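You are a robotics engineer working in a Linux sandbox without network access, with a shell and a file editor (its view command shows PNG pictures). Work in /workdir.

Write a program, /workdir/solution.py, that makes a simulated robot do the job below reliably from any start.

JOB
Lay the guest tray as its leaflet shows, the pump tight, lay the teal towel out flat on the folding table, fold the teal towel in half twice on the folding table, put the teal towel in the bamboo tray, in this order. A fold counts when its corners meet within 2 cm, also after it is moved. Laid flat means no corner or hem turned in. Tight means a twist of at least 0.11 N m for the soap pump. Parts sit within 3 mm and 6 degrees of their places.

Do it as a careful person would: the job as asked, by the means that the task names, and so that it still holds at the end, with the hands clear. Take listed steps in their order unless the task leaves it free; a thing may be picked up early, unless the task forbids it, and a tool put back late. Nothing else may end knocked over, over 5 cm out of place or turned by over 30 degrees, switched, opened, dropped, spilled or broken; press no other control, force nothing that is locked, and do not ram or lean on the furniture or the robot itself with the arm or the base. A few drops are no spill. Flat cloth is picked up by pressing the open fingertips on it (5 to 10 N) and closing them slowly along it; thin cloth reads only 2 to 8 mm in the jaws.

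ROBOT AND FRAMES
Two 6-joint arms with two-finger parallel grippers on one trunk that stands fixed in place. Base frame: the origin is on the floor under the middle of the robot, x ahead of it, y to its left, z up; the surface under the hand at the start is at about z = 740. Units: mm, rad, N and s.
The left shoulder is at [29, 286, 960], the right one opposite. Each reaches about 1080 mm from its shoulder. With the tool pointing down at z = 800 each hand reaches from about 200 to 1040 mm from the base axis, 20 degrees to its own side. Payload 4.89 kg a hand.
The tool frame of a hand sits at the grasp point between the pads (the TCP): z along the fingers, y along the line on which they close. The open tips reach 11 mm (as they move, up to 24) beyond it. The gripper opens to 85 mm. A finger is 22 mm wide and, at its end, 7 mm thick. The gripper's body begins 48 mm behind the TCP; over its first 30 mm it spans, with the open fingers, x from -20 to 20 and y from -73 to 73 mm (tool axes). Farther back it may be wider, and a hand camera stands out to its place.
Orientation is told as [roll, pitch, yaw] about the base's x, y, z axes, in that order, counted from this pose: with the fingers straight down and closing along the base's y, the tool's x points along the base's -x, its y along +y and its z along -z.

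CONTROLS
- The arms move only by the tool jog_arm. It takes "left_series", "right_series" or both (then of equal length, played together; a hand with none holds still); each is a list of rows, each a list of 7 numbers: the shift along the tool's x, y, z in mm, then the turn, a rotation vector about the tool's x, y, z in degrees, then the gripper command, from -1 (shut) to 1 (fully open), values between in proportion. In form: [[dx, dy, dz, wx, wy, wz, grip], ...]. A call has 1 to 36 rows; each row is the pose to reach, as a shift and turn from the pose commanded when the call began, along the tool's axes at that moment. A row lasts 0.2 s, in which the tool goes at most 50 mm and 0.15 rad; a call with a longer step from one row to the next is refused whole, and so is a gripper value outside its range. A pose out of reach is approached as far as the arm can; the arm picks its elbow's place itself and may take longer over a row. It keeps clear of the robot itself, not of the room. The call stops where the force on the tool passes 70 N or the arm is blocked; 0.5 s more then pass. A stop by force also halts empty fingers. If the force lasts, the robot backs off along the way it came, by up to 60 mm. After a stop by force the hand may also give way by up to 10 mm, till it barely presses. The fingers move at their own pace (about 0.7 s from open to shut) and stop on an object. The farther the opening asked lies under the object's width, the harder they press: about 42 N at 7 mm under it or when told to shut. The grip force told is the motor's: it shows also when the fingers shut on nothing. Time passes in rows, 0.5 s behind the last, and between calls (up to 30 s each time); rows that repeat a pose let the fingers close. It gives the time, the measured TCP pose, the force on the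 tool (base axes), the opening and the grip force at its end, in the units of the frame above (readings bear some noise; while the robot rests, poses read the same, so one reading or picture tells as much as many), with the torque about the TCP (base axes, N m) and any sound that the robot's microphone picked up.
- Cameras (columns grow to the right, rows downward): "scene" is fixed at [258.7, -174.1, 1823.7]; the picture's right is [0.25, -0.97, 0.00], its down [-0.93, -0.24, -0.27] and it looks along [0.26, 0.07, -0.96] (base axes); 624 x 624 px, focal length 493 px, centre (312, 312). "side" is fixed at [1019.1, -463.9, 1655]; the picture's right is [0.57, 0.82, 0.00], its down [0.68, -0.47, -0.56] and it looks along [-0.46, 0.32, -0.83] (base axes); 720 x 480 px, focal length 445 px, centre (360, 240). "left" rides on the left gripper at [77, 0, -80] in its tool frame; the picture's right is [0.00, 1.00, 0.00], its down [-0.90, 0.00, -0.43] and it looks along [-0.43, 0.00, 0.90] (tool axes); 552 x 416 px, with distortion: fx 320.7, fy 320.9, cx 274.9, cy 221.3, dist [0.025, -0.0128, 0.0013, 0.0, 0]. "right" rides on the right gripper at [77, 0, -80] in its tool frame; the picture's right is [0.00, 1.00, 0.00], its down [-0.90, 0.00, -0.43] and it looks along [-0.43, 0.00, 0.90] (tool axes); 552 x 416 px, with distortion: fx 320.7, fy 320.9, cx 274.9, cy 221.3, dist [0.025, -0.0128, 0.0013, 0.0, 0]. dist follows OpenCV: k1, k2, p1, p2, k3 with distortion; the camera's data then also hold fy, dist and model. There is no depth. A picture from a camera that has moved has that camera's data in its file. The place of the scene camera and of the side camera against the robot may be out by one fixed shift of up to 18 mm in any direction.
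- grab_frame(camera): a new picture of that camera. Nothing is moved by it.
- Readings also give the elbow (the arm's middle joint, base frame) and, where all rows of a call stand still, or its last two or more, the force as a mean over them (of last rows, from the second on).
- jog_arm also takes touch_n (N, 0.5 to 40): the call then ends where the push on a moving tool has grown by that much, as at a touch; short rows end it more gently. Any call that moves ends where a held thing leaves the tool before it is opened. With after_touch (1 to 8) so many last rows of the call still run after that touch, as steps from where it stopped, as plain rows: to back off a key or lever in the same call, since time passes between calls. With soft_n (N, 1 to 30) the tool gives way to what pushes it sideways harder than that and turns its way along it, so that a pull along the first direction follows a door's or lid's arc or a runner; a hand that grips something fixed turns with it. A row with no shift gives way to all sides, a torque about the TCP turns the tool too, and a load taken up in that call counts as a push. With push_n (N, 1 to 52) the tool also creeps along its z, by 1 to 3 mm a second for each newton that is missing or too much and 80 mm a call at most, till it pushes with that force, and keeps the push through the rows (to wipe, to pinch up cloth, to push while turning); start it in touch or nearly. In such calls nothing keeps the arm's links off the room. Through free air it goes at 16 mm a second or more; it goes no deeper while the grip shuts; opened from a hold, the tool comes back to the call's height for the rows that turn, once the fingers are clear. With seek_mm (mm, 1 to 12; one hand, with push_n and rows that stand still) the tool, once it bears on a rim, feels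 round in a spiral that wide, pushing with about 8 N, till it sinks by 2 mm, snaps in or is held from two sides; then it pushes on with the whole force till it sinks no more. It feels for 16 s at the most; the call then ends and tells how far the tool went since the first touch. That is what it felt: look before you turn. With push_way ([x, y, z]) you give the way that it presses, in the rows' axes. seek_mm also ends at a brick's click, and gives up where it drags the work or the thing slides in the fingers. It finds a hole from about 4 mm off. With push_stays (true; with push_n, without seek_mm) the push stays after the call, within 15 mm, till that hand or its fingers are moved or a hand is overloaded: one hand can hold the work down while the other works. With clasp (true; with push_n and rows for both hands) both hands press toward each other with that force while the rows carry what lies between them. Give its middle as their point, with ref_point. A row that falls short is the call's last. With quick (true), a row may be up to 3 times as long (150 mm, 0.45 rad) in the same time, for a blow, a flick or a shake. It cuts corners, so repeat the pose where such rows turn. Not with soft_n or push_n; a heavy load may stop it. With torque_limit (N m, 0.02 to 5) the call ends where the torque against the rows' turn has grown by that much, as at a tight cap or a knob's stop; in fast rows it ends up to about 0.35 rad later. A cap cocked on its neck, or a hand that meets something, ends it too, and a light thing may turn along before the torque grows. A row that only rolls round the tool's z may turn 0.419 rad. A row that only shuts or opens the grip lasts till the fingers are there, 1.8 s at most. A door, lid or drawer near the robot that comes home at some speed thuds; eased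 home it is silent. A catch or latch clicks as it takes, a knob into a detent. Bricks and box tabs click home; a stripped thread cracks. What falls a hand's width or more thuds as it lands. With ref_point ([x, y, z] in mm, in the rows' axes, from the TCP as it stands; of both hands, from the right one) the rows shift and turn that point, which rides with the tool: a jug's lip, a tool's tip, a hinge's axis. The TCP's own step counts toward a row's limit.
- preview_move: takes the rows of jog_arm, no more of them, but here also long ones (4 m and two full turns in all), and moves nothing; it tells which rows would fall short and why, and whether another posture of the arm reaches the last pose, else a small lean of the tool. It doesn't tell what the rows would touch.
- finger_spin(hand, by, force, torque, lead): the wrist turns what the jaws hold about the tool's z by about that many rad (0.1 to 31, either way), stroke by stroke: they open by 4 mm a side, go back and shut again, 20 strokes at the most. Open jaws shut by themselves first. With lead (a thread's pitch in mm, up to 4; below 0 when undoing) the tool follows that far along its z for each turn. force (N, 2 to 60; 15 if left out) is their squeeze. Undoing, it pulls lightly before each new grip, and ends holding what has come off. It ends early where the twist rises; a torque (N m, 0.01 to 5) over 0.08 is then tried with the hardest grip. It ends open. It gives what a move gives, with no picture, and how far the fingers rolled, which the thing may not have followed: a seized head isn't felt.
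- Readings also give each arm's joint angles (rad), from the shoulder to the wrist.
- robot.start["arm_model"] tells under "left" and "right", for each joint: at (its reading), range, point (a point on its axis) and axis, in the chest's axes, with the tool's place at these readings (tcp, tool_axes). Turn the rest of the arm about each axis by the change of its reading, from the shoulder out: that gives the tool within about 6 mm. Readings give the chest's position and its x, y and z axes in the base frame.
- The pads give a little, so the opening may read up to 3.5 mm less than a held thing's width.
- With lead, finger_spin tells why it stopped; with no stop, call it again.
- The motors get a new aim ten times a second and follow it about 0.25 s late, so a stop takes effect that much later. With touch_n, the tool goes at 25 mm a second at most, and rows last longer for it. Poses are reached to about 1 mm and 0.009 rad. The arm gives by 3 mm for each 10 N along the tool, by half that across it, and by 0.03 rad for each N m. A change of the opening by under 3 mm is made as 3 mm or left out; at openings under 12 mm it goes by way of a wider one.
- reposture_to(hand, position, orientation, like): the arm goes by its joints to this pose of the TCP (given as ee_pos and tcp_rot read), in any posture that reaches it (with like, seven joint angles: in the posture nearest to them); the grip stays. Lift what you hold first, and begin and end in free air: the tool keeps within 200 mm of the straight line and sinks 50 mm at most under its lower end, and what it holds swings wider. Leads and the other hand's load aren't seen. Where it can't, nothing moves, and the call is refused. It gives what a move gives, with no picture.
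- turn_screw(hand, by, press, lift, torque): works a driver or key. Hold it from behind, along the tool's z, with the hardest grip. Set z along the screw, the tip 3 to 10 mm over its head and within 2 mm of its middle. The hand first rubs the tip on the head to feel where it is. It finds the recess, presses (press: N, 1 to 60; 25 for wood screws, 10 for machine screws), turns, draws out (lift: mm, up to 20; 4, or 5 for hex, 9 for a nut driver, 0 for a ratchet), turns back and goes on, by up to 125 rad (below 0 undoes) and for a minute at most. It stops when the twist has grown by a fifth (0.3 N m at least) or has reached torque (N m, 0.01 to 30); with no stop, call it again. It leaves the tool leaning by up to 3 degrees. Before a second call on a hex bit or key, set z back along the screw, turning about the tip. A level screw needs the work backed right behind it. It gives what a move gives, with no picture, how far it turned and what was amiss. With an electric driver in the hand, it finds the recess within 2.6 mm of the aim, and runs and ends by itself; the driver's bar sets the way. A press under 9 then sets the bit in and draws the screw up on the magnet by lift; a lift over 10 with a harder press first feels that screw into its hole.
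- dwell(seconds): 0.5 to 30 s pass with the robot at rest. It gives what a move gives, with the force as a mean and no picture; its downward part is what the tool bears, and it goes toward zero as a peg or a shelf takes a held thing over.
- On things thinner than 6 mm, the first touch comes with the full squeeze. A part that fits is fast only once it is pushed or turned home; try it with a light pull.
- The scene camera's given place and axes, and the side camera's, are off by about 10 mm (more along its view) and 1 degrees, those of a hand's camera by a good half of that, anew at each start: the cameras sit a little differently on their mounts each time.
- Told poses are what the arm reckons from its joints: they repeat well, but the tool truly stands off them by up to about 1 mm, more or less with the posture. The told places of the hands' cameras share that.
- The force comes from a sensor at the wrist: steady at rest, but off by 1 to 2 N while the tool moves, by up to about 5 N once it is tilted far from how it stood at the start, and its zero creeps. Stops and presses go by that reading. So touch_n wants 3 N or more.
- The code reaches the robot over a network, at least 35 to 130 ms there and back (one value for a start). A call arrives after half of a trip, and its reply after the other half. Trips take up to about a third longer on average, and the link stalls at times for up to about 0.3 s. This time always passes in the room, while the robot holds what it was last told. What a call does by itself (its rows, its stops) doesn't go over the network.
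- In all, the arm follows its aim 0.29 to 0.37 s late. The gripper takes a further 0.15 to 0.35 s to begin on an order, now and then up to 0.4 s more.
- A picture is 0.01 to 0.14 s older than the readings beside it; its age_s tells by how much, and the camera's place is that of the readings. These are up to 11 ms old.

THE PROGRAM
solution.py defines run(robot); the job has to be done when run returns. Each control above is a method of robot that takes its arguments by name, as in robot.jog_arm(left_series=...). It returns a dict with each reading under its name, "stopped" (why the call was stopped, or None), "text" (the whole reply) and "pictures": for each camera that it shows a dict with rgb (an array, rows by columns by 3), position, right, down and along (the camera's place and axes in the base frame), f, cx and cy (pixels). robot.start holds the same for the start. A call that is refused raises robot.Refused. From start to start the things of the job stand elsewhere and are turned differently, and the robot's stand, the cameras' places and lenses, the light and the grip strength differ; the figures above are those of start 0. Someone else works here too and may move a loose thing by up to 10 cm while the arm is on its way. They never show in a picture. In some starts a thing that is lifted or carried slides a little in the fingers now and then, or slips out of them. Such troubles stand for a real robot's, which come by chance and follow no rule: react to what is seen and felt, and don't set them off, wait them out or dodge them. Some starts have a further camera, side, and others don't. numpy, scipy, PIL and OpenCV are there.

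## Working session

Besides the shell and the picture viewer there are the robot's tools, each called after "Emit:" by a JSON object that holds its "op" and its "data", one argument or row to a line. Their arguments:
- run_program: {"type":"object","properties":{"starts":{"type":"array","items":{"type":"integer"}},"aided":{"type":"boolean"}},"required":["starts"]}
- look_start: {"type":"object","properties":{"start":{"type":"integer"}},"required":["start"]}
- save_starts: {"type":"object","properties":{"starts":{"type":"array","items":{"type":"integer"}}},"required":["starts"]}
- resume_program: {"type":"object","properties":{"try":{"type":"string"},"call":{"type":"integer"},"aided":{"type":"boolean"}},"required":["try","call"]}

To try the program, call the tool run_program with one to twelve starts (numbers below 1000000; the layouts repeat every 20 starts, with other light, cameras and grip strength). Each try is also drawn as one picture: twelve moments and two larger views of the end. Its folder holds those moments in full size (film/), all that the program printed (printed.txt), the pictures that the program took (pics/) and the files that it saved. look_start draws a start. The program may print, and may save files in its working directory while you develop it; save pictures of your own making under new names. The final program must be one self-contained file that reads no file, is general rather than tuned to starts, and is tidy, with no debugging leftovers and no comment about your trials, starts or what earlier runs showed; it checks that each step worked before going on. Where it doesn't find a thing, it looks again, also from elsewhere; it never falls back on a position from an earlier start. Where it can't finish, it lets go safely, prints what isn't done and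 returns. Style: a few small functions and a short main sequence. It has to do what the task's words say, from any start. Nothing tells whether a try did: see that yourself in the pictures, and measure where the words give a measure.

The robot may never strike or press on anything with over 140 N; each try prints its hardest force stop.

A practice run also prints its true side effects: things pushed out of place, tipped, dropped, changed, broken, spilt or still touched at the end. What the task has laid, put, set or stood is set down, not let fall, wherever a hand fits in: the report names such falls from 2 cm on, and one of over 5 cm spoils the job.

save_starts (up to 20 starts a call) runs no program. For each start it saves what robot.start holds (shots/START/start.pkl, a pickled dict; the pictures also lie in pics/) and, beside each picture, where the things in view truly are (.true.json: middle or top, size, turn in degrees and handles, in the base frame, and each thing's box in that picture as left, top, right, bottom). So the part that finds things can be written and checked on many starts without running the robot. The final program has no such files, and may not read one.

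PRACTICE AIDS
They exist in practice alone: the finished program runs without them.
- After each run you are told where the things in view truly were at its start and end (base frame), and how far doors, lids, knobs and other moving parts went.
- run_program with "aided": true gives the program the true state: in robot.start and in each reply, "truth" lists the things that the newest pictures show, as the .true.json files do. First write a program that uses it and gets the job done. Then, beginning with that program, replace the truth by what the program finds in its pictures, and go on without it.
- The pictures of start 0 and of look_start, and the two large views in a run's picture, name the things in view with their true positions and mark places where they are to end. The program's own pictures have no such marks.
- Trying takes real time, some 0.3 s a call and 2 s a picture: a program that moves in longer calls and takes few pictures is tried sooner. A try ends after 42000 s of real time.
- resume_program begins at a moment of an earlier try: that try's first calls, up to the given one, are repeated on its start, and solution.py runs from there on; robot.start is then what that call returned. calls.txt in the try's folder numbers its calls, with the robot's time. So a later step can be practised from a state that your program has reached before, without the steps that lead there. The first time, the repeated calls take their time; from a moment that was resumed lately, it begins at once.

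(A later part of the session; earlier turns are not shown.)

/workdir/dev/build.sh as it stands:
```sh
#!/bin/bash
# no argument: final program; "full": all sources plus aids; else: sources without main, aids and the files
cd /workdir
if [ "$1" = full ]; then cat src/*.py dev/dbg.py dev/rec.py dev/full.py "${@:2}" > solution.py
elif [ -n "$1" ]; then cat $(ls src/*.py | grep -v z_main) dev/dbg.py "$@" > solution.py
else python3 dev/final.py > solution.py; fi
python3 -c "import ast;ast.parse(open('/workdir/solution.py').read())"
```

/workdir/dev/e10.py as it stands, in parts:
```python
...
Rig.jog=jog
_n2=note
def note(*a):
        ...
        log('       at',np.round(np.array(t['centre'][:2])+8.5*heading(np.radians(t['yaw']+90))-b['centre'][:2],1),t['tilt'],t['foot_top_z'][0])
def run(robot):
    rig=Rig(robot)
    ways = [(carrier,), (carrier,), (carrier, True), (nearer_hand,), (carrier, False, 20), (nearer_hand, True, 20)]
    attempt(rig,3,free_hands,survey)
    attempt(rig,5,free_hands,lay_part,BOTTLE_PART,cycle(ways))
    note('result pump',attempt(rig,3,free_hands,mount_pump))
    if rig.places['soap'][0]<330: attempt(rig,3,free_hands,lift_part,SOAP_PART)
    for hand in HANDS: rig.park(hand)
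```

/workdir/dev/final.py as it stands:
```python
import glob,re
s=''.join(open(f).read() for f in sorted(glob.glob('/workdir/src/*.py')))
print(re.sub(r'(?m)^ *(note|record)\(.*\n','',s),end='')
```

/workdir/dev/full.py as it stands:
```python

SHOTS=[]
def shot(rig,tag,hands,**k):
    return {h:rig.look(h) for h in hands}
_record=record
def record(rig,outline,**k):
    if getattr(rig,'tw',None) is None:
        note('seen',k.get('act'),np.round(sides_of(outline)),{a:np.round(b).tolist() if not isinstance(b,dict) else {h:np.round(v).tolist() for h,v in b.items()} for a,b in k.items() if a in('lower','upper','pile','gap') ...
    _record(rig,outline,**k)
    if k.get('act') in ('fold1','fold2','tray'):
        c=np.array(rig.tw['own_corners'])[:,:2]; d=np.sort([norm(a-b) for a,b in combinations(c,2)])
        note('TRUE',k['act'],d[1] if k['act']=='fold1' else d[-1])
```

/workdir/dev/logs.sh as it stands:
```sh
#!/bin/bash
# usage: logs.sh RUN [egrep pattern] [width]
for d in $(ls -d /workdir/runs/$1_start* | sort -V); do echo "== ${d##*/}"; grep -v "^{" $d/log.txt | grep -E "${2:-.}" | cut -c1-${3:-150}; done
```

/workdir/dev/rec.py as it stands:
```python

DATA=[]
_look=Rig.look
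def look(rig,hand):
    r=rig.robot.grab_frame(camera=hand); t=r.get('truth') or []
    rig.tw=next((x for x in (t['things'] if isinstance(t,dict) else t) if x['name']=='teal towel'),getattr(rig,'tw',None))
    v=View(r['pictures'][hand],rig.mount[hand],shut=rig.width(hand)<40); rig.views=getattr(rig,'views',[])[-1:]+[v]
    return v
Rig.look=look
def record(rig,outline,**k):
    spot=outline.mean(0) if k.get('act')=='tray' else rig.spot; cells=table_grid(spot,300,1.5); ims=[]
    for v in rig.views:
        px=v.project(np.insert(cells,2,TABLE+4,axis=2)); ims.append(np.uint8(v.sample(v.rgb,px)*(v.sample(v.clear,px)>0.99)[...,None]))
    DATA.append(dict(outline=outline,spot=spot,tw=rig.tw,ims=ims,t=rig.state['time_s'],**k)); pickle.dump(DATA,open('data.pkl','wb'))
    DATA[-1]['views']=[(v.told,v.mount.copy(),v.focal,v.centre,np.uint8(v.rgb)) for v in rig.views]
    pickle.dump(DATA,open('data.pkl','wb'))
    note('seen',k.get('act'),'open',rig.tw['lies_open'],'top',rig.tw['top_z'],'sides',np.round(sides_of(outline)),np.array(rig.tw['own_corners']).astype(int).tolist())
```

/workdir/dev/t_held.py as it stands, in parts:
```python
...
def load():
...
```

View /workdir/view/blown.png

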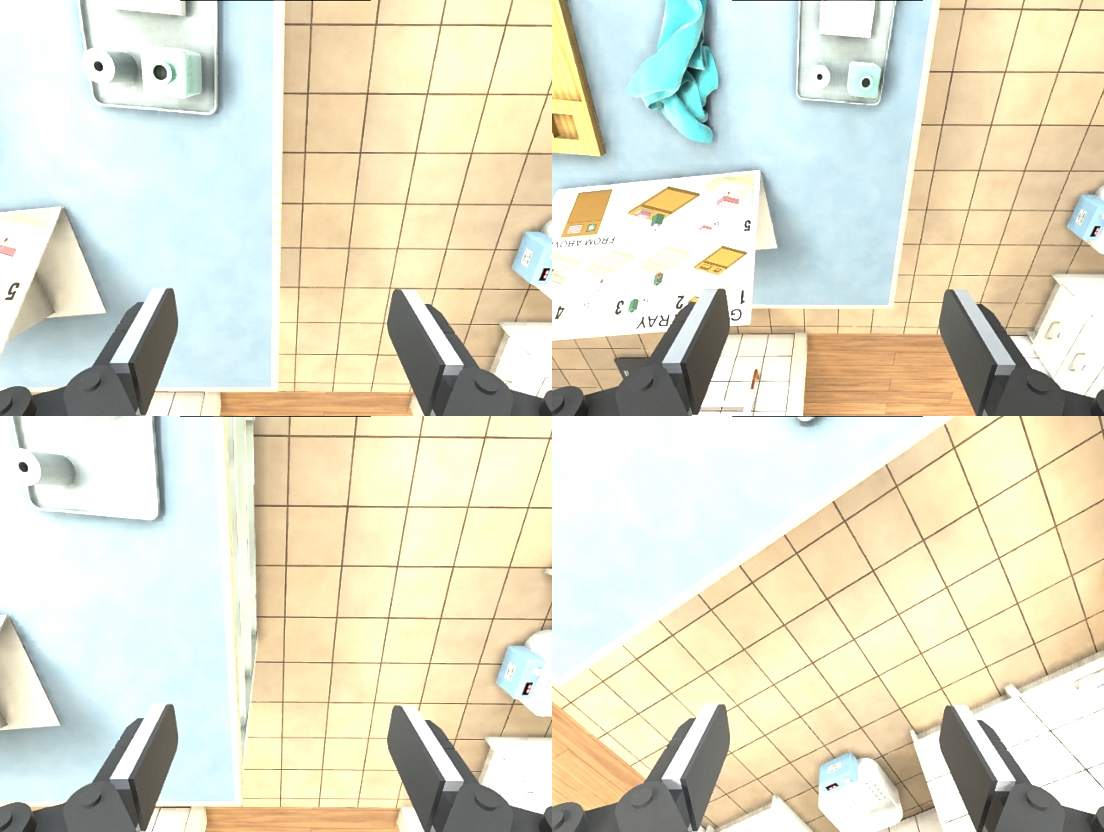

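```bash
cd /workdir; sed -i '/^    if rig.places\[.soap.\]\[0\]<330/d' dev/e10.py; python3 - <<'EOF'
s=open('/workdir/dev/e10.py').read()
s=s[:s.index('_n2=note')]+s[s.index('def run(robot)'):]
open('/workdir/dev/e11.py','w').write(s)
EOF
dev/build.sh dev/e11.py
```

```text
(no output)
```

Emit:
{"op": "run_program", "data": {
  "starts": [4,160,161,163,166,167,169,172,173,174,177,179],
  "aided": true
}}

```text
start 4: the program ran to its end; ended at 947 s after 460 calls; force stops 0; side effects: none; picture: runs/041_start4/film.png
truly, at the start (base frame, mm): bamboo tray middle [552.0, -265.0, 750.0], turned -95.0 degrees; square soap bottle middle [580.0, 321.0, 788.0], turned -94.0 degrees; soap dish middle [493.0, 292.0, 757.0], turned -94.0 degrees; guest soap middle [416.0, 297.0, 755.0], turned -94.0 degrees; soap pump middle [390.0, 370.0, 764.0], turned -37.0 degrees; teal towel middle [578.0, 13.0, 764.0], its own corners [[597.0, 23.0, 743.0], [695.0, 42.0, 754.0], [600.0, -65.0, 788.0], [443.0, 81.0, 743.0]], 23% lying open; folding table top [740.0, -280.0, 740.0], turned -90.0 degrees; bamboo tray top [506.0, -261.0, 745.0], turned -95.0 degrees; soap things tray middle [498.0, 291.0, 773.0], turned -94.0 degrees; guest tray leaflet middle [872.0, -69.0, 873.0], turned -84.0 degrees
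truly, at the end (base frame, mm): bamboo tray middle [552.0, -265.0, 750.0], turned -95.0 degrees; square soap bottle middle [667.0, -215.0, 789.0], turned -95.0 degrees; soap dish middle [493.0, 292.0, 757.0], turned -94.0 degrees; guest soap middle [416.0, 297.0, 755.0], turned -94.0 degrees; soap pump middle [390.0, 370.0, 764.0], turned -37.0 degrees; teal towel middle [578.0, 13.0, 764.0], its own corners [[597.0, 23.0, 743.0], [695.0, 42.0, 754.0], [600.0, -65.0, 788.0], [443.0, 81.0, 743.0]], 23% lying open; folding table top [740.0, -280.0, 740.0], turned -90.0 degrees; bamboo tray top [506.0, -261.0, 745.0], turned -95.0 degrees

start 160: the program ran to its end; ended at 553 s after 278 calls; force stops 0; side effects: none; picture: runs/041_start160/film.png
truly, at the start (base frame, mm): bamboo tray middle [556.0, -456.0, 750.0], turned -100.0 degrees; square soap bottle middle [571.0, 256.0, 788.0], turned -95.0 degrees; soap dish middle [483.0, 228.0, 757.0], turned -95.0 degrees; guest soap middle [406.0, 235.0, 755.0], turned -95.0 degrees; soap pump middle [556.0, 187.0, 801.0], turned -95.0 degrees; teal towel middle [594.0, -110.0, 764.0], its own corners [[611.0, -95.0, 743.0], [705.0, -64.0, 754.0], [593.0, -188.0, 782.0], [456.0, -43.0, 743.0]], 24% lying open; folding table top [740.0, -330.0, 740.0], turned -90.0 degrees; bamboo tray top [511.0, -448.0, 745.0], turned -100.0 degrees; soap things tray middle [488.0, 228.0, 773.0], turned -95.0 degrees; guest tray leaflet middle [886.0, -125.0, 873.0], turned -100.0 degrees
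truly, at the end (base frame, mm): bamboo tray middle [556.0, -456.0, 750.0], turned -100.0 degrees; square soap bottle middle [676.0, -416.0, 789.0], turned -102.0 degrees; soap dish middle [483.0, 228.0, 757.0], turned -95.0 degrees; guest soap middle [406.0, 235.0, 755.0], turned -95.0 degrees; soap pump middle [668.0, -414.0, 818.0], turned -101.0 degrees; teal towel middle [594.0, -110.0, 764.0], its own corners [[611.0, -95.0, 743.0], [705.0, -64.0, 754.0], [593.0, -188.0, 782.0], [456.0, -43.0, 743.0]], 24% lying open; folding table top [740.0, -330.0, 740.0], turned -90.0 degrees; bamboo tray top [511.0, -448.0, 745.0], turned -100.0 degrees

start 161: the program ran to its end; ended at 403 s after 214 calls; force stops 0; side effects: none; picture: runs/041_start161/film.png
truly, at the start (base frame, mm): bamboo tray middle [641.0, -248.0, 750.0], turned -90.0 degrees; square soap bottle middle [674.0, 443.0, 788.0], turned -90.0 degrees; soap dish middle [589.0, 408.0, 757.0], turned -90.0 degrees; guest soap middle [512.0, 407.0, 755.0], turned -90.0 degrees; soap pump middle [465.0, 342.0, 769.0], turned 43.0 degrees; teal towel middle [681.0, 30.0, 764.0], its own corners [[700.0, 43.0, 743.0], [793.0, 69.0, 751.0], [671.0, -39.0, 763.0], [541.0, 83.0, 743.0]], 23% lying open; folding table top [840.0, -180.0, 740.0], turned -90.0 degrees; bamboo tray top [595.0, -248.0, 745.0], turned -90.0 degrees; soap things tray middle [594.0, 408.0, 773.0], turned -90.0 degrees
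truly, at the end (base frame, mm): bamboo tray middle [641.0, -248.0, 750.0], turned -90.0 degrees; square soap bottle middle [752.0, -189.0, 789.0], turned -92.0 degrees; soap dish middle [589.0, 408.0, 757.0], turned -90.0 degrees; guest soap middle [512.0, 407.0, 755.0], turned -90.0 degrees; soap pump middle [743.0, -189.0, 818.0], turned -90.0 degrees; teal towel middle [681.0, 30.0, 764.0], its own corners [[700.0, 43.0, 743.0], [793.0, 69.0, 751.0], [671.0, -39.0, 763.0], [541.0, 83.0, 743.0]], 23% lying open; folding table top [840.0, -180.0, 740.0], turned -90.0 degrees; bamboo tray top [595.0, -248.0, 745.0], turned -90.0 degrees

start 163: the program ran to its end; ended at 996 s after 457 calls; force stops 0; side effects: none; picture: runs/041_start163/film.png
truly, at the start (base frame, mm): bamboo tray middle [552.0, -538.0, 750.0], turned -103.0 degrees; square soap bottle middle [579.0, 249.0, 788.0], turned -88.0 degrees; soap dish middle [495.0, 212.0, 757.0], turned -88.0 degrees; guest soap middle [418.0, 209.0, 755.0], turned -88.0 degrees; soap pump middle [561.0, 100.0, 751.0], turned -106.0 degrees; teal towel middle [532.0, -57.0, 761.0], its own corners [[549.0, -54.0, 743.0], [646.0, -55.0, 751.0], [513.0, -11.0, 774.0], [406.0, 32.0, 743.0]], 25% lying open; folding table top [740.0, -380.0, 740.0], turned -90.0 degrees; bamboo tray top [507.0, -527.0, 745.0], turned -103.0 degrees; soap things tray middle [500.0, 212.0, 773.0], turned -88.0 degrees; guest tray leaflet middle [938.0, -193.0, 873.0], turned -93.0 degrees
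truly, at the end (base frame, mm): bamboo tray middle [552.0, -537.0, 750.0], turned -103.0 degrees; square soap bottle middle [674.0, -504.0, 789.0], turned -105.0 degrees; soap dish middle [495.0, 212.0, 757.0], turned -88.0 degrees; guest soap middle [418.0, 209.0, 755.0], turned -88.0 degrees; soap pump middle [665.0, -501.0, 818.0], turned -105.0 degrees; teal towel middle [531.0, -57.0, 760.0], its own corners [[548.0, -53.0, 743.0], [645.0, -55.0, 749.0], [509.0, -14.0, 776.0], [406.0, 32.0, 743.0]], 25% lying open; folding table top [740.0, -380.0, 740.0], turned -90.0 degrees; bamboo tray top [507.0, -527.0, 745.0], turned -103.0 degrees

start 166: the program ran to its end; ended at 331 s after 185 calls; force stops 0; side effects: none; picture: runs/041_start166/film.png
truly, at the start (base frame, mm): bamboo tray middle [458.0, -281.0, 750.0], turned -67.0 degrees; square soap bottle middle [471.0, 373.0, 788.0], turned -90.0 degrees; soap dish middle [386.0, 338.0, 757.0], turned -90.0 degrees; guest soap middle [309.0, 337.0, 755.0], turned -90.0 degrees; soap pump middle [463.0, 303.0, 801.0], turned -90.0 degrees; teal towel middle [455.0, 84.0, 761.0], its own corners [[472.0, 89.0, 743.0], [575.0, 89.0, 754.0], [423.0, 119.0, 780.0], [326.0, 177.0, 743.0]], 24% lying open; folding table top [640.0, -230.0, 740.0], turned -90.0 degrees; bamboo tray top [416.0, -299.0, 745.0], turned -67.0 degrees; guest tray leaflet middle [772.0, -28.0, 873.0], turned -91.0 degrees; soap things tray middle [391.0, 338.0, 773.0], turned -90.0 degrees
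truly, at the end (base frame, mm): bamboo tray middle [457.0, -281.0, 750.0], turned -67.0 degrees; square soap bottle middle [536.0, -182.0, 789.0], turned -69.0 degrees; soap dish middle [386.0, 338.0, 757.0], turned -90.0 degrees; guest soap middle [309.0, 337.0, 755.0], turned -90.0 degrees; soap pump middle [528.0, -186.0, 818.0], turned -67.0 degrees; teal towel middle [455.0, 84.0, 761.0], its own corners [[472.0, 89.0, 743.0], [575.0, 89.0, 754.0], [423.0, 119.0, 780.0], [326.0, 177.0, 743.0]], 24% lying open; folding table top [640.0, -230.0, 740.0], turned -90.0 degrees; bamboo tray top [415.0, -300.0, 745.0], turned -67.0 degrees

start 167: the program ran to its end; ended at 287 s after 157 calls; force stops 0; side effects: none; picture: runs/041_start167/film.png
truly, at the start (base frame, mm): bamboo tray middle [614.0, -280.0, 750.0], turned -68.0 degrees; square soap bottle middle [618.0, 335.0, 788.0], turned -89.0 degrees; soap dish middle [534.0, 298.0, 757.0], turned -89.0 degrees; guest soap middle [457.0, 296.0, 755.0], turned -89.0 degrees; soap pump middle [612.0, 265.0, 801.0], turned -89.0 degrees; teal towel middle [600.0, 35.0, 762.0], its own corners [[620.0, 43.0, 743.0], [718.0, 52.0, 752.0], [549.0, 69.0, 784.0], [472.0, 116.0, 743.0]], 23% lying open; folding table top [790.0, -280.0, 740.0], turned -90.0 degrees; bamboo tray top [572.0, -297.0, 745.0], turned -68.0 degrees; soap things tray middle [539.0, 298.0, 773.0], turned -89.0 degrees
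truly, at the end (base frame, mm): bamboo tray middle [615.0, -280.0, 750.0], turned -69.0 degrees; square soap bottle middle [696.0, -184.0, 789.0], turned -70.0 degrees; soap dish middle [534.0, 298.0, 757.0], turned -89.0 degrees; guest soap middle [457.0, 296.0, 755.0], turned -89.0 degrees; soap pump middle [688.0, -187.0, 818.0], turned -68.0 degrees; teal towel middle [600.0, 35.0, 762.0], its own corners [[620.0, 43.0, 743.0], [718.0, 52.0, 752.0], [549.0, 69.0, 784.0], [472.0, 116.0, 743.0]], 23% lying open; folding table top [790.0, -280.0, 740.0], turned -90.0 degrees; bamboo tray top [572.0, -297.0, 745.0], turned -69.0 degrees

start 169: the program ran to its end; ended at 375 s after 212 calls; force stops 0; side effects: none; picture: runs/041_start169/film.png
truly, at the start (base frame, mm): bamboo tray middle [488.0, -331.0, 750.0], turned -79.0 degrees; square soap bottle middle [525.0, 402.0, 788.0], turned -93.0 degrees; soap dish middle [439.0, 372.0, 757.0], turned -93.0 degrees; guest soap middle [362.0, 375.0, 755.0], turned -93.0 degrees; soap pump middle [496.0, 294.0, 771.0], turned -126.0 degrees; teal towel middle [495.0, 67.0, 762.0], its own corners [[514.0, 72.0, 743.0], [614.0, 75.0, 754.0], [448.0, 101.0, 784.0], [375.0, 160.0, 743.0]], 23% lying open; folding table top [690.0, -230.0, 740.0], turned -90.0 degrees; bamboo tray top [443.0, -339.0, 745.0], turned -79.0 degrees; guest tray leaflet middle [846.0, -35.0, 873.0], turned -86.0 degrees; soap things tray middle [444.0, 371.0, 773.0], turned -93.0 degrees
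truly, at the end (base frame, mm): bamboo tray middle [488.0, -331.0, 750.0], turned -79.0 degrees; square soap bottle middle [586.0, -252.0, 789.0], turned -81.0 degrees; soap dish middle [445.0, 371.0, 757.0], turned -92.0 degrees; guest soap middle [368.0, 373.0, 755.0], turned -92.0 degrees; soap pump middle [578.0, -253.0, 818.0], turned -85.0 degrees; teal towel middle [495.0, 67.0, 762.0], its own corners [[514.0, 72.0, 743.0], [614.0, 75.0, 754.0], [448.0, 101.0, 784.0], [375.0, 160.0, 743.0]], 23% lying open; folding table top [690.0, -230.0, 740.0], turned -90.0 degrees; bamboo tray top [443.0, -339.0, 745.0], turned -79.0 degrees

start 172: the program ran to its end; ended at 578 s after 285 calls; force stops 0; side effects: none; picture: runs/041_start172/film.png
truly, at the start (base frame, mm): bamboo tray middle [610.0, -301.0, 750.0], turned -66.0 degrees; square soap bottle middle [617.0, 405.0, 788.0], turned -87.0 degrees; soap dish middle [534.0, 365.0, 757.0], turned -87.0 degrees; guest soap middle [457.0, 361.0, 755.0], turned -87.0 degrees; soap pump middle [612.0, 335.0, 801.0], turned -87.0 degrees; teal towel middle [653.0, 56.0, 761.0], its own corners [[669.0, 63.0, 743.0], [767.0, 71.0, 753.0], [628.0, 90.0, 776.0], [525.0, 145.0, 743.0]], 25% lying open; folding table top [790.0, -230.0, 740.0], turned -90.0 degrees; bamboo tray top [568.0, -320.0, 745.0], turned -66.0 degrees; soap things tray middle [539.0, 366.0, 773.0], turned -87.0 degrees
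truly, at the end (base frame, mm): bamboo tray middle [608.0, -302.0, 750.0], turned -66.0 degrees; square soap bottle middle [686.0, -203.0, 789.0], turned -68.0 degrees; soap dish middle [534.0, 365.0, 757.0], turned -87.0 degrees; guest soap middle [457.0, 361.0, 755.0], turned -87.0 degrees; soap pump middle [678.0, -206.0, 818.0], turned -65.0 degrees; teal towel middle [653.0, 56.0, 761.0], its own corners [[669.0, 63.0, 743.0], [767.0, 71.0, 753.0], [628.0, 90.0, 776.0], [525.0, 145.0, 743.0]], 25% lying open; folding table top [790.0, -230.0, 740.0], turned -90.0 degrees; bamboo tray top [566.0, -321.0, 745.0], turned -66.0 degrees

start 173: the program ran to its end; ended at 449 s after 194 calls; force stops 0; side effects: none; picture: runs/041_start173/film.png
truly, at the start (base frame, mm): bamboo tray middle [632.0, -351.0, 750.0], turned -93.0 degrees; square soap bottle middle [685.0, 298.0, 788.0], turned -89.0 degrees; soap dish middle [601.0, 261.0, 757.0], turned -89.0 degrees; guest soap middle [524.0, 260.0, 755.0], turned -89.0 degrees; soap pump middle [448.0, 303.0, 751.0], turned 173.0 degrees; teal towel middle [662.0, -31.0, 762.0], its own corners [[682.0, -26.0, 743.0], [782.0, -23.0, 752.0], [614.0, 7.0, 788.0], [544.0, 60.0, 743.0]], 24% lying open; folding table top [840.0, -330.0, 740.0], turned -90.0 degrees; bamboo tray top [586.0, -349.0, 745.0], turned -93.0 degrees; soap things tray middle [606.0, 262.0, 773.0], turned -89.0 degrees
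truly, at the end (base frame, mm): bamboo tray middle [632.0, -352.0, 750.0], turned -94.0 degrees; square soap bottle middle [747.0, -299.0, 789.0], turned -96.0 degrees; soap dish middle [601.0, 261.0, 757.0], turned -89.0 degrees; guest soap middle [524.0, 260.0, 755.0], turned -89.0 degrees; soap pump middle [738.0, -298.0, 818.0], turned -93.0 degrees; teal towel middle [662.0, -31.0, 762.0], its own corners [[682.0, -26.0, 743.0], [782.0, -23.0, 752.0], [614.0, 7.0, 788.0], [544.0, 60.0, 743.0]], 24% lying open; folding table top [840.0, -330.0, 740.0], turned -90.0 degrees; bamboo tray top [586.0, -349.0, 745.0], turned -94.0 degrees

start 174: the program ran to its end; ended at 441 s after 199 calls; force stops 0; side effects: none; picture: runs/041_start174/film.png
truly, at the start (base frame, mm): bamboo tray middle [565.0, -374.0, 750.0], turned -109.0 degrees; square soap bottle middle [586.0, 375.0, 788.0], turned -89.0 degrees; soap dish middle [501.0, 339.0, 757.0], turned -89.0 degrees; guest soap middle [424.0, 338.0, 755.0], turned -89.0 degrees; soap pump middle [524.0, 271.0, 764.0], turned 84.0 degrees; teal towel middle [568.0, -29.0, 761.0], its own corners [[586.0, -24.0, 743.0], [686.0, -4.0, 754.0], [533.0, 1.0, 778.0], [428.0, 43.0, 743.0]], 24% lying open; folding table top [740.0, -280.0, 740.0], turned -90.0 degrees; bamboo tray top [522.0, -359.0, 745.0], turned -109.0 degrees; soap things tray middle [506.0, 339.0, 773.0], turned -89.0 degrees; guest tray leaflet middle [925.0, -87.0, 873.0], turned -93.0 degrees
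truly, at the end (base frame, mm): bamboo tray middle [565.0, -374.0, 750.0], turned -109.0 degrees; square soap bottle middle [689.0, -354.0, 789.0], turned -111.0 degrees; soap dish middle [502.0, 338.0, 757.0], turned -89.0 degrees; guest soap middle [424.0, 337.0, 755.0], turned -89.0 degrees; soap pump middle [681.0, -351.0, 818.0], turned -109.0 degrees; teal towel middle [568.0, -29.0, 761.0], its own corners [[586.0, -24.0, 743.0], [686.0, -4.0, 754.0], [533.0, 1.0, 778.0], [428.0, 43.0, 743.0]], 24% lying open; folding table top [740.0, -280.0, 740.0], turned -90.0 degrees; bamboo tray top [521.0, -359.0, 745.0], turned -109.0 degrees

start 177: the program ran to its end; ended at 335 s after 154 calls; force stops 0; side effects: none; picture: runs/041_start177/film.png
truly, at the start (base frame, mm): bamboo tray middle [515.0, -355.0, 750.0], turned -99.0 degrees; square soap bottle middle [528.0, 334.0, 788.0], turned -100.0 degrees; soap dish middle [438.0, 313.0, 757.0], turned -100.0 degrees; guest soap middle [362.0, 326.0, 755.0], turned -100.0 degrees; soap pump middle [381.0, 243.0, 768.0], turned 128.0 degrees; teal towel middle [506.0, -14.0, 765.0], its own corners [[528.0, -1.0, 743.0], [625.0, 20.0, 755.0], [526.0, -94.0, 785.0], [372.0, 50.0, 743.0]], 23% lying open; folding table top [690.0, -280.0, 740.0], turned -90.0 degrees; bamboo tray top [470.0, -348.0, 745.0], turned -99.0 degrees; soap things tray middle [443.0, 312.0, 773.0], turned -100.0 degrees; guest tray leaflet middle [876.0, -79.0, 873.0], turned -97.0 degrees
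truly, at the end (base frame, mm): bamboo tray middle [515.0, -354.0, 750.0], turned -100.0 degrees; square soap bottle middle [634.0, -313.0, 789.0], turned -102.0 degrees; soap dish middle [438.0, 313.0, 757.0], turned -100.0 degrees; guest soap middle [362.0, 326.0, 755.0], turned -100.0 degrees; soap pump middle [626.0, -312.0, 818.0], turned -96.0 degrees; teal towel middle [506.0, -14.0, 765.0], its own corners [[528.0, -1.0, 743.0], [625.0, 20.0, 755.0], [526.0, -94.0, 785.0], [372.0, 50.0, 743.0]], 23% lying open; folding table top [690.0, -280.0, 740.0], turned -90.0 degrees; bamboo tray top [470.0, -346.0, 745.0], turned -100.0 degrees

start 179: the program ran to its end; ended at 549 s after 256 calls; force stops 0; side effects: none; picture: runs/041_start179/film.png
truly, at the start (base frame, mm): bamboo tray middle [551.0, -213.0, 750.0], turned -85.0 degrees; square soap bottle middle [567.0, 448.0, 788.0], turned -88.0 degrees; soap dish middle [483.0, 410.0, 757.0], turned -88.0 degrees; guest soap middle [406.0, 407.0, 755.0], turned -88.0 degrees; soap pump middle [542.0, 305.0, 751.0], turned -101.0 degrees; teal towel middle [599.0, 98.0, 764.0], its own corners [[618.0, 108.0, 743.0], [713.0, 125.0, 752.0], [582.0, 29.0, 769.0], [469.0, 178.0, 743.0]], 24% lying open; folding table top [740.0, -180.0, 740.0], turned -90.0 degrees; bamboo tray top [505.0, -217.0, 745.0], turned -85.0 degrees; soap things tray middle [488.0, 410.0, 773.0], turned -88.0 degrees
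truly, at the end (base frame, mm): bamboo tray middle [553.0, -214.0, 750.0], turned -85.0 degrees; square soap bottle middle [658.0, -145.0, 789.0], turned -87.0 degrees; soap dish middle [483.0, 410.0, 757.0], turned -88.0 degrees; guest soap middle [406.0, 407.0, 755.0], turned -88.0 degrees; soap pump middle [650.0, -145.0, 818.0], turned -88.0 degrees; teal towel middle [599.0, 98.0, 764.0], its own corners [[618.0, 108.0, 743.0], [713.0, 125.0, 752.0], [582.0, 29.0, 769.0], [469.0, 178.0, 743.0]], 24% lying open; folding table top [740.0, -180.0, 740.0], turned -90.0 degrees; bamboo tray top [507.0, -218.0, 745.0], turned -85.0 degrees
```

```bash
cd /workdir; dev/logs.sh 041 "on bottle|held spout|trouble|result|SHORT|calibration left" 170 | cut -c1-170; for d in $(ls -d runs/041_start* | sort -V); do echo "${d##*/}: taps $(awk '/ tap /{n++} /dropped/{printf "%d ",n; n=0}' $d/log.txt)"; done
```

```text
== 041_start4
  65.2 calibration left 0.51 [-3.3, -1.8, -13.25, 16.0, 2.14, -1.08] 2
  65.2 trouble survey Trouble("the left camera's pictures do not agree") 
 136.5 calibration left 0.55 [-3.7, -1.77, -12.25, 17.53, 1.99, 2.79] 2
 136.5 trouble survey Trouble("the left camera's pictures do not agree") 
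 201.3 calibration left 0.69 [-3.22, 0.53, -14.9, 20.65, -1.15, -1.13] 2
 254.6 trouble lay_part Trouble('the bottle is not seen well enough to be gripped') 
 536.9 trouble mount_pump Trouble('the pump is not to be seen') 
 731.0 trouble mount_pump Trouble('the pump is not to be seen') 
 927.3 trouble mount_pump Trouble('the pump is not to be seen') 
 941.7 result pump False
== 041_start160
  44.4 calibration left 0.82 [4.3, 1.7, 2.58, -1.98, 0.18, -23.46] 3
  74.9 trouble lay_part Trouble('stopped in row 3 (right hand): the held thing left the tool; the commanded pose is now the measured one') 
 206.3 held spout -3.8
 326.7 on bottle [0.81, 0.92, 27.0] 9.07 0.54
 424.6 held spout 13.41
 549.5 on bottle [-0.45, -0.6, 27.0] -2.0 0.51
 549.5 result pump True
== 041_start161
  43.4 calibration left 0.77 [-1.45, -4.89, 7.03, -2.82, -8.79, 6.25] 3
 234.3 held spout 1.48
 399.4 on bottle [-0.11, 1.1, 27.0] 3.57 0.53
 399.4 result pump True
== 041_start163
  42.2 calibration left 0.82 [2.8, 2.54, -2.95, -6.05, 10.47, -7.16] 3
  77.5 trouble lay_part Trouble('stopped in row 3 (right hand): the held thing left the tool; the commanded pose is now the measured one') 
 346.3 trouble mount_pump Trouble('stopped in row 8 (left hand): the held thing left the tool; the commanded pose is now the measured one') 
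 447.1 held spout 20.82
 563.8 on bottle [-0.84, 0.2, 27.0] 6.02 0.59
 660.6 held spout 1.29
 773.8 on bottle [-0.64, -0.3, 27.0] -4.07 0.61
 871.2 held spout -0.59
 992.8 on bottle [-0.79, 0.0, 27.0] -3.04 0.6
 992.8 result pump True
== 041_start166
  42.6 calibration left 0.79 [0.37, -1.11, -0.66, -0.97, -8.38, 6.04] 3
 160.4 held spout -13.51
 327.3 on bottle [-0.67, -0.58, 27.0] -0.52 0.55
 327.3 result pump True
== 041_start167
  41.6 calibration left 0.8 [-0.19, 2.87, -4.93, 3.73, 3.57, -18.98] 3
 154.6 held spout 3.12
 283.5 on bottle [0.12, -1.19, 27.0] 0.09 0.55
 283.5 result pump True
== 041_start169
  43.7 calibration left 0.86 [-1.35, -5.37, -10.31, -1.45, 4.46, -1.23] 3
 213.3 held spout -19.0
 371.4 on bottle [0.55, 0.81, 27.0] -2.54 0.52
 371.4 result pump True
== 041_start172
  44.0 calibration left 0.73 [-0.81, -2.54, 2.83, 3.98, -2.8, -4.06] 3
 173.4 held spout 15.12
 324.1 on bottle [0.86, -0.4, 27.0] 13.88 0.51
 452.4 held spout 1.91
 574.0 on bottle [0.38, -0.19, 27.0] 2.9 0.52
 574.0 result pump True
== 041_start173
  44.6 calibration left 0.79 [4.35, -0.96, -4.07, -6.02, 6.79, -0.24] 3
 326.3 held spout 30.39
 445.4 on bottle [0.26, 1.12, 27.0] 1.87 0.55
 445.4 result pump True
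== 041_start174
  41.8 calibration left 0.85 [2.67, -2.36, 2.35, -0.39, 2.98, -3.65] 3
 318.1 held spout -28.5
 437.2 on bottle [0.18, -0.66, 27.0] -0.49 0.61
 437.2 result pump True
== 041_start177
  41.3 calibration left 0.8 [-4.78, -2.96, 5.59, 4.98, 3.06, -5.4] 3
 221.5 held spout 7.2
 331.6 on bottle [0.17, -0.62, 27.0] 1.93 0.51
 331.6 result pump True
== 041_start179
  41.5 calibration left 0.76 [6.28, -2.74, -7.02, 5.82, -2.36, 17.28] 3
 232.5 held spout 25.1
 351.2 on bottle [-0.03, 0.68, 27.0] 9.02 0.6
 443.1 held spout 2.06
 544.8 on bottle [0.34, 0.76, 27.0] -0.06 0.57
 544.8 result pump True
041_start4: taps 
041_start160: taps 2 2 
041_start161: taps 13 
041_start163: taps 4 2 2 
041_start166: taps 11 
041_start167: taps 5 
041_start169: taps 9 
041_start172: taps 9 3 
041_start173: taps 2 
041_start174: taps 2 
041_start177: taps 2 
041_start179: taps 3 2 
```

```bash
cd /workdir; for d in $(ls -d runs/041_start* | sort -V | tail -11); do echo "== ${d##*/}"; grep -E "held spout|on bottle|dropped|stroke|pump " $d/log.txt | awk '/held spout/{s="held "$4; next} / stroke /{a=$3; next} /dropped/{a="DROP"; next} /on bottle/{print s "   measured", $(NF-1); s=""; next} /pump/&&/yaw/{for(i=1;i<=NF;i++) {if($i=="yaw"){y=$(i+1)}; if($i=="tilt"){t=$(i+1)}}; if(a=="DROP") s=s" DROP:"y" tilt "t; else if(s!="") s=s" "int(a)":"int(y)}' ; done | cut -c1-200
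cat > /tmp/m2.py <<'EOF'
import glob,re,json,cv2,numpy as np
ims=[]
for d in sorted(glob.glob('runs/041_start1*')):
    for f in sorted(glob.glob(d+'/pics/*.json')):
        j=json.load(open(f))
        if 965<j['position'][2]<980 and abs(j['along'][2]+0.903)<0.01 and j['position'][1]<0:
            im=cv2.imread(f[:-4]+'png')[210:416,175:375].copy(); cv2.putText(im,d[-3:],(2,15),0,0.5,(0,0,255)); ims.append(im); break
ims=ims[:12]+[ims[0]*0]*(12-len(ims))
cv2.imwrite('view/inhand.png',np.vstack([np.hstack(ims[i:i+6]) for i in (0,6)]))
EOF
python3 /tmp/m2.py
```

```text
== 041_start160
held -3.8 DROP:-3.0 tilt 0 73:-76 253:105 434:-76 614:105 725:6   measured 9.07
held 13.41 DROP:-5.0 tilt 0 90:-95 270:86 451:-93 630:87 718:1   measured -2.0
== 041_start161
held 1.48 DROP:-5.0 tilt 1 88:-91 268:89 448:-91 628:89 716:2   measured 3.57
== 041_start163
held 20.82 DROP:0.0 tilt 0 95:-93 274:85 455:-94 635:86 714:7   measured 6.02
held 1.29 DROP:-6.0 tilt 0 75:-79 255:100 435:-79 615:101 717:-1   measured -4.07
held -0.59 DROP:-4.0 tilt 0 73:-77 253:104 433:-76 613:105 719:0   measured -3.04
== 041_start166
held -13.51 DROP:-6.0 tilt 1 97:-101 276:79 456:-100 636:79 717:2   measured -0.52
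== 041_start167
held 3.12 DROP:-1.0 tilt 0 111:-113 291:68 471:-113 652:68 717:3   measured 0.09
== 041_start169
held -19.0 DROP:-7.0 tilt 0 78:-84 258:97 437:-82 618:97 720:-3   measured -2.54
== 041_start172
held 15.12 DROP:8.0 tilt 0 126:-117 307:62 486:-118 666:62 715:15   measured 13.88
held 1.91 DROP:-4.0 tilt 0 113:-116 293:64 473:-115 654:65 716:3   measured 2.9
== 041_start173
held 30.39 DROP:-2.0 tilt 1 113:-116 293:65 473:-115 653:65 719:3   measured 1.87
== 041_start174
held -28.5 DROP:-5.0 tilt 0 57:-63 220:135 400:-45 580:135 714:2   measured -0.49
== 041_start177
held 7.2 DROP:-3.0 tilt 1 84:-87 264:91 444:-89 623:92 711:6   measured 1.93
== 041_start179
held 25.1 DROP:-1.0 tilt 1 117:-116 297:64 477:-116 657:65 714:8   measured 9.02
held 2.06 DROP:-5.0 tilt 0 94:-98 274:82 454:-98 634:82 717:-1   measured -0.06
```

View /workdir/view/inhand.png

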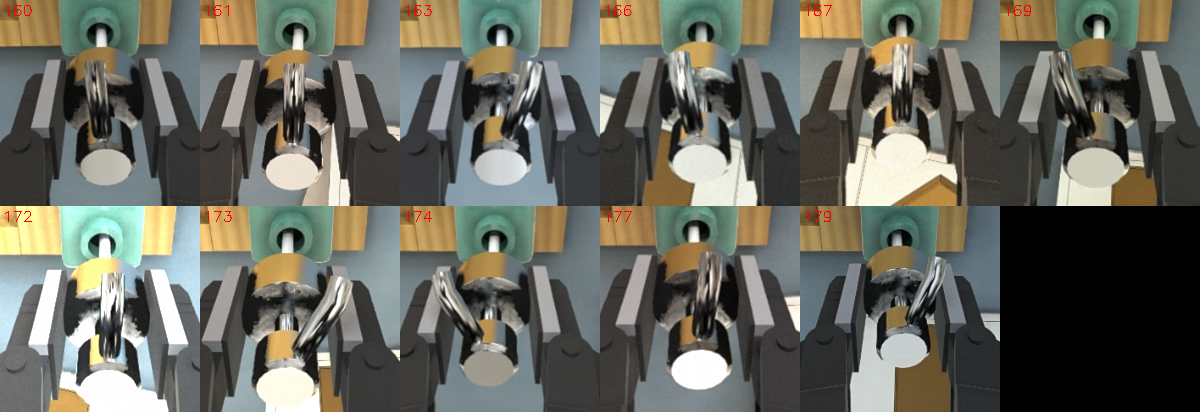

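Emit:
{"op": "save_starts", "data": {
  "starts": [1000,1001,1002,1003,1004,1005,1006,1007,1008,1009,1010,1011,1012,1013,1014,1015,1016,1017,1018,1019]
}}

```text
shots/1000: start.pkl, pics/000_scene.true.json, pics/000_right.true.json, pics/000_left.true.json, pics/000_side.true.json
shots/1001: start.pkl, pics/000_scene.true.json, pics/000_right.true.json, pics/000_left.true.json, pics/000_side.true.json
shots/1002: start.pkl, pics/000_scene.true.json, pics/000_right.true.json, pics/000_left.true.json, pics/000_side.true.json
shots/1003: start.pkl, pics/000_scene.true.json, pics/000_right.true.json, pics/000_left.true.json, pics/000_side.true.json
shots/1004: start.pkl, pics/000_scene.true.json, pics/000_right.true.json, pics/000_left.true.json, pics/000_side.true.json
shots/1005: start.pkl, pics/000_scene.true.json, pics/000_right.true.json, pics/000_left.true.json, pics/000_side.true.json
shots/1006: start.pkl, pics/000_scene.true.json, pics/000_right.true.json, pics/000_left.true.json, pics/000_side.true.json
shots/1007: start.pkl, pics/000_scene.true.json, pics/000_right.true.json, pics/000_left.true.json, pics/000_side.true.json
shots/1008: start.pkl, pics/000_scene.true.json, pics/000_right.true.json, pics/000_left.true.json, pics/000_side.true.json
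shots/1009: start.pkl, pics/000_scene.true.json, pics/000_right.true.json, pics/000_left.true.json, pics/000_side.true.json
shots/1010: start.pkl, pics/000_scene.true.json, pics/000_right.true.json, pics/000_left.true.json, pics/000_side.true.json
shots/1011: start.pkl, pics/000_scene.true.json, pics/000_right.true.json, pics/000_left.true.json, pics/000_side.true.json
shots/1012: start.pkl, pics/000_scene.true.json, pics/000_right.true.json, pics/000_left.true.json, pics/000_side.true.json
shots/1013: start.pkl, pics/000_scene.true.json, pics/000_right.true.json, pics/000_left.true.json, pics/000_side.true.json
shots/1014: start.pkl, pics/000_scene.true.json, pics/000_right.true.json, pics/000_left.true.json, pics/000_side.true.json
shots/1015: start.pkl, pics/000_scene.true.json, pics/000_right.true.json, pics/000_left.true.json, pics/000_side.true.json
shots/1016: start.pkl, pics/000_scene.true.json, pics/000_right.true.json, pics/000_left.true.json, pics/000_side.true.json
shots/1017: start.pkl, pics/000_scene.true.json, pics/000_right.true.json, pics/000_left.true.json, pics/000_side.true.json
shots/1018: start.pkl, pics/000_scene.true.json, pics/000_right.true.json, pics/000_left.true.json, pics/000_side.true.json
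shots/1019: start.pkl, pics/000_scene.true.json, pics/000_right.true.json, pics/000_left.true.json, pics/000_side.true.json
```

```bash
cd /workdir; python3 - <<'EOF'
import cv2,glob,numpy as np
rows={}
for f in sorted(glob.glob('runs/*/pics/000_left.png'))+sorted(glob.glob('shots/*/pics/000_left.png')):
    s=f.split('/')[1].split('_')[-1].replace('start','')
    for h in ('left','right','scene','side'):
        im=cv2.imread(f.replace('left',h))
        if im is not None: rows[s,h]=np.median(im)
print(len({k[0] for k in rows}))
for h in ('left','right','scene','side'):
    r=sorted((v,k[0]) for k,v in rows.items() if k[1]==h); print(h,len(r),r[:3],r[-4:])
EOF
```

```text
136
left 136 [(np.float64(99.0), '6'), (np.float64(105.0), '33'), (np.float64(106.0), '179')] [(np.float64(171.0), '1003'), (np.float64(176.0), '138'), (np.float64(205.0), '172'), (np.float64(240.0), '4')]
right 136 [(np.float64(97.0), '1006'), (np.float64(97.0), '1011'), (np.float64(97.0), '68')] [(np.float64(156.0), '23'), (np.float64(156.0), '32'), (np.float64(157.0), '161'), (np.float64(190.0), '1001')]
scene 136 [(np.float64(85.0), '68'), (np.float64(87.0), '177'), (np.float64(90.0), '0')] [(np.float64(137.0), '70'), (np.float64(138.0), '173'), (np.float64(140.0), '120'), (np.float64(142.0), '18')]
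side 136 [(np.float64(87.0), '33'), (np.float64(87.0), '36'), (np.float64(87.0), '43')] [(np.float64(155.0), '35'), (np.float64(158.0), '1009'), (np.float64(163.0), '149'), (np.float64(165.0), '159')]
```

```bash
cd /workdir; python3 - <<'EOF'
import cv2,glob,numpy as np
out=[]
for d in sorted(glob.glob('runs/03[5-9]_start*')+glob.glob('runs/04*_start*')):
    r=[]
    for h in ('left','right'):
        fs=sorted(glob.glob(d+'/pics/*_%s.png'%h))[1:3]
        r.append(np.median([cv2.imread(f) for f in fs]) if fs else 0)
    out.append((max(r),d[5:],r))
for o in sorted(out)[-6:]: print(o[1:])
fs=sorted(glob.glob('runs/041_start172/pics/*_left.png'))
ims=[cv2.imread(f) for f in (fs[1],fs[5],fs[8],'shots/1001/pics/000_right.png')]
cv2.imwrite('view/blown.png',np.vstack([np.hstack(ims[:2]),np.hstack(ims[2:])]))
EOF
grep -E "locate|standing|lying|close" runs/041_start4/log.txt | head -14 | cut -c1-150;  grep -E "locate|standing|lying|close" runs/041_start172/log.txt | head | cut -c1-150
```

```text
('038_start157', [np.float64(142.0), np.float64(158.0)])
('036_start138', [np.float64(160.0), np.float64(142.0)])
('038_start138', [np.float64(160.0), np.float64(142.0)])
('035_start70', [np.float64(161.0), np.float64(149.0)])
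('041_start172', [np.float64(185.0), np.float64(135.0)])
('041_start4', [np.float64(229.0), np.float64(135.0)])
 222.4 locate bottle left (44, 44, 73) [580.66, 320.36, 744.03, -0.13] 0.46
 231.4 locate bottle left (44, 44, 73) [580.72, 320.16, 743.32, 1.55] 0.42
 240.7 locate bottle left (44, 44, 73) [580.58, 320.62, 744.73, 1.47] 0.46
 250.2 locate bottle left (44, 44, 73) [581.43, 320.38, 741.91, -0.03] 0.39
 282.1 locate bottle left (44, 44, 73) [580.8, 320.45, 743.15, 1.48] 0.48
 292.3 locate bottle left (44, 44, 73) [580.81, 320.38, 742.63, 1.5] 0.55
 351.8 standing [419.34, 344.05, 754.0] [-0.95, 0.31, 0.0] 0.29
 351.8 lying [571.79, 34.46, 741.83] [-0.61, 0.55, 0.58] 0.24
 368.4 standing [574.73, 59.6, 754.0] [0.98, 0.21, 0.0] 0.3
 368.4 lying [354.95, 390.66, 753.74] [0.53, -0.68, 0.51] 0.43
 384.2 close [267.27, 194.49, 811.13] [-0.54, -0.68, -0.49] 0.25
 402.7 standing [399.14, 373.32, 754.0] [0.41, 0.91, 0.0] 0.33
 402.7 lying [359.73, 377.1, 771.64] [0.83, -0.5, -0.25] 0.27
 419.2 standing [604.56, 60.07, 754.0] [-1.0, 0.07, 0.0] 0.33
  66.5 locate bottle left (44, 44, 73) [616.56, 406.55, 744.5, 0.06] 0.68
 143.5 standing [620.45, 336.82, 754.0] [-1.0, -0.07, 0.0] 0.42
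 155.8 close [620.23, 337.1, 754.0] [-0.99, -0.1, 0.0] 0.48
```

View /workdir/view/blown.png

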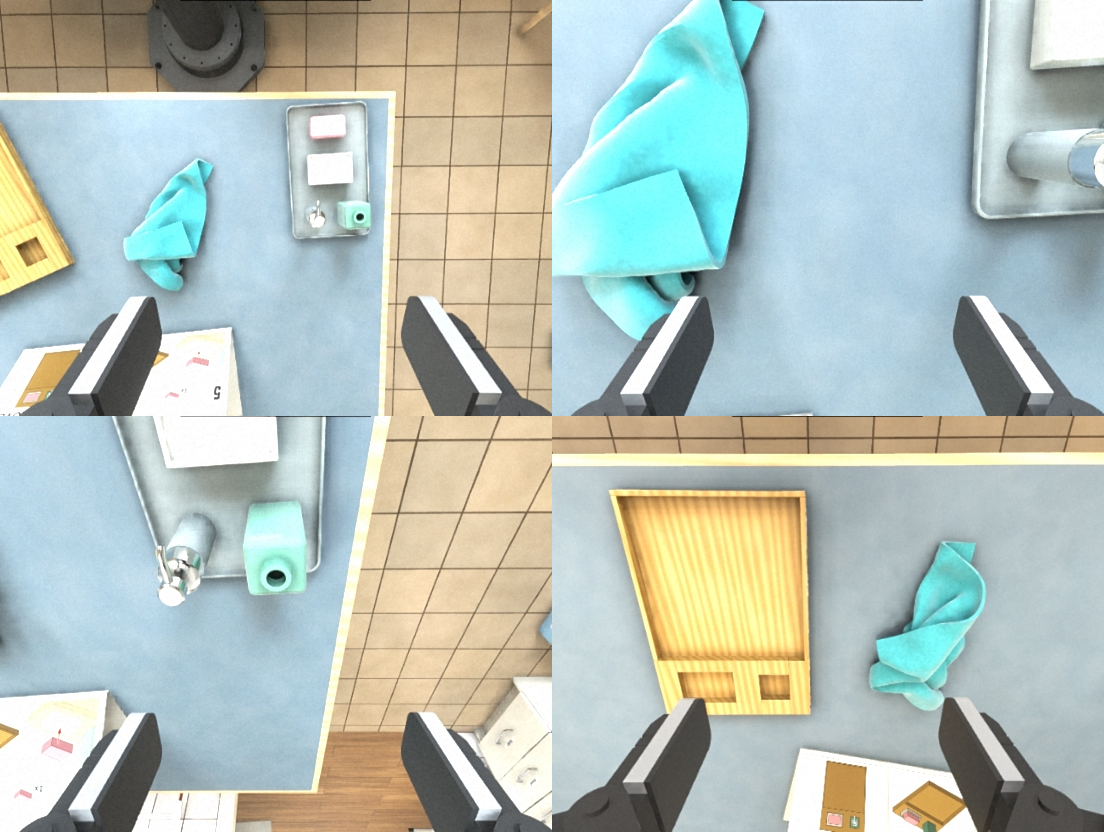

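```bash
cd /workdir; cat runs/03[5-9]_start*/log.txt runs/04*_start*/log.txt | awk '$2=="standing"{s=$NF; st=1; print "far_standing", s} $2=="lying"&&$3!="grip"{st=0; print "far_lying",$NF} $2=="close"{print (st?"close_standing":"close_lying"), $NF} $2=="on"{print "on_bottle",$NF} $2=="seated"{print "seated",$NF} $2=="tray"{print "tray",$NF} $2=="locate"{print "locate_"$3,$NF} $2=="calibration"{print "calib_"$3,$4}' | python3 -c "
import sys,collections,numpy as np
d=collections.defaultdict(list)
for l in sys.stdin:
    k,v=l.split(); d[k].append(float(v))
for k,v in d.items():
    h=collections.Counter((np.floor(np.array(v)*20)/20).round(2).tolist()); print(k,len(v),' '.join('%.2f:%d'%x for x in sorted(h.items())))
"
```

```text
calib_right 76 0.00:2 0.50:1 1.00:73
calib_left 74 0.50:1 0.55:1 0.65:2 0.70:8 0.75:33 0.80:24 0.85:5
tray 620 0.00:2 0.05:13 0.10:7 0.15:2 0.25:2 0.30:22 0.35:1 0.55:1 0.85:1 0.90:433 0.95:39 1.00:97
locate_bottle 174 0.05:3 0.10:2 0.35:1 0.40:1 0.45:3 0.55:2 0.60:5 0.65:5 0.70:18 0.75:20 0.80:36 0.85:39 0.90:34 0.95:5
seated 160 0.25:1 0.65:16 0.70:11 0.75:33 0.80:50 0.85:2 0.95:10 1.00:37
far_standing 140 0.20:8 0.25:21 0.30:48 0.35:25 0.40:2 0.45:4 0.50:7 0.55:15 0.60:10
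close_standing 39 0.15:1 0.20:1 0.30:2 0.35:1 0.45:3 0.50:10 0.55:15 0.60:6
on_bottle 133 0.20:5 0.25:3 0.30:1 0.45:12 0.50:51 0.55:51 0.60:9 0.65:1
locate_dish 117 0.00:1 0.20:1 0.30:4 0.35:4 0.40:1 0.45:1 0.60:2 0.75:1 0.80:1 0.85:4 0.90:8 0.95:11 1.00:78
locate_soap 120 0.00:1 0.80:2 0.85:2 0.90:3 0.95:5 1.00:107
far_lying 106 0.05:3 0.15:7 0.20:8 0.25:3 0.30:8 0.40:6 0.45:4 0.50:1 0.55:1 0.60:4 0.65:4 0.70:6 0.75:2 0.80:3 0.85:10 0.90:27 0.95:9
close_lying 77 0.25:1 0.30:4 0.35:2 0.60:3 0.70:1 0.80:2 0.85:7 0.90:24 0.95:33
```

```bash
cd /workdir; for f in runs/03[5-9]_start*/log.txt runs/04*_start*/log.txt; do awk -v f=${f:5:12} '$2=="tray"&&$NF<0.6{n++} $2=="calibration"&&$3=="right"&&$4<0.9{print f,$0} END{if(n) print f,"tray low",n}' $f; done | cut -c1-160
```

```text
035_start77/   23.0 calibration right 0 [0.0, 0.0, 0.0, 0.0, 0.0, 0.0] 0
036_start129   25.5 calibration right 0 [0.0, 0.0, 0.0, 0.0, 0.0, 0.0] 0
036_start132   22.2 calibration right 0.51 [-0.0, 0.0, -0.0, -127.51, 33.71, 0.59] 1
036_start132 tray low 48
036_start135 tray low 1
038_start155 tray low 1
```

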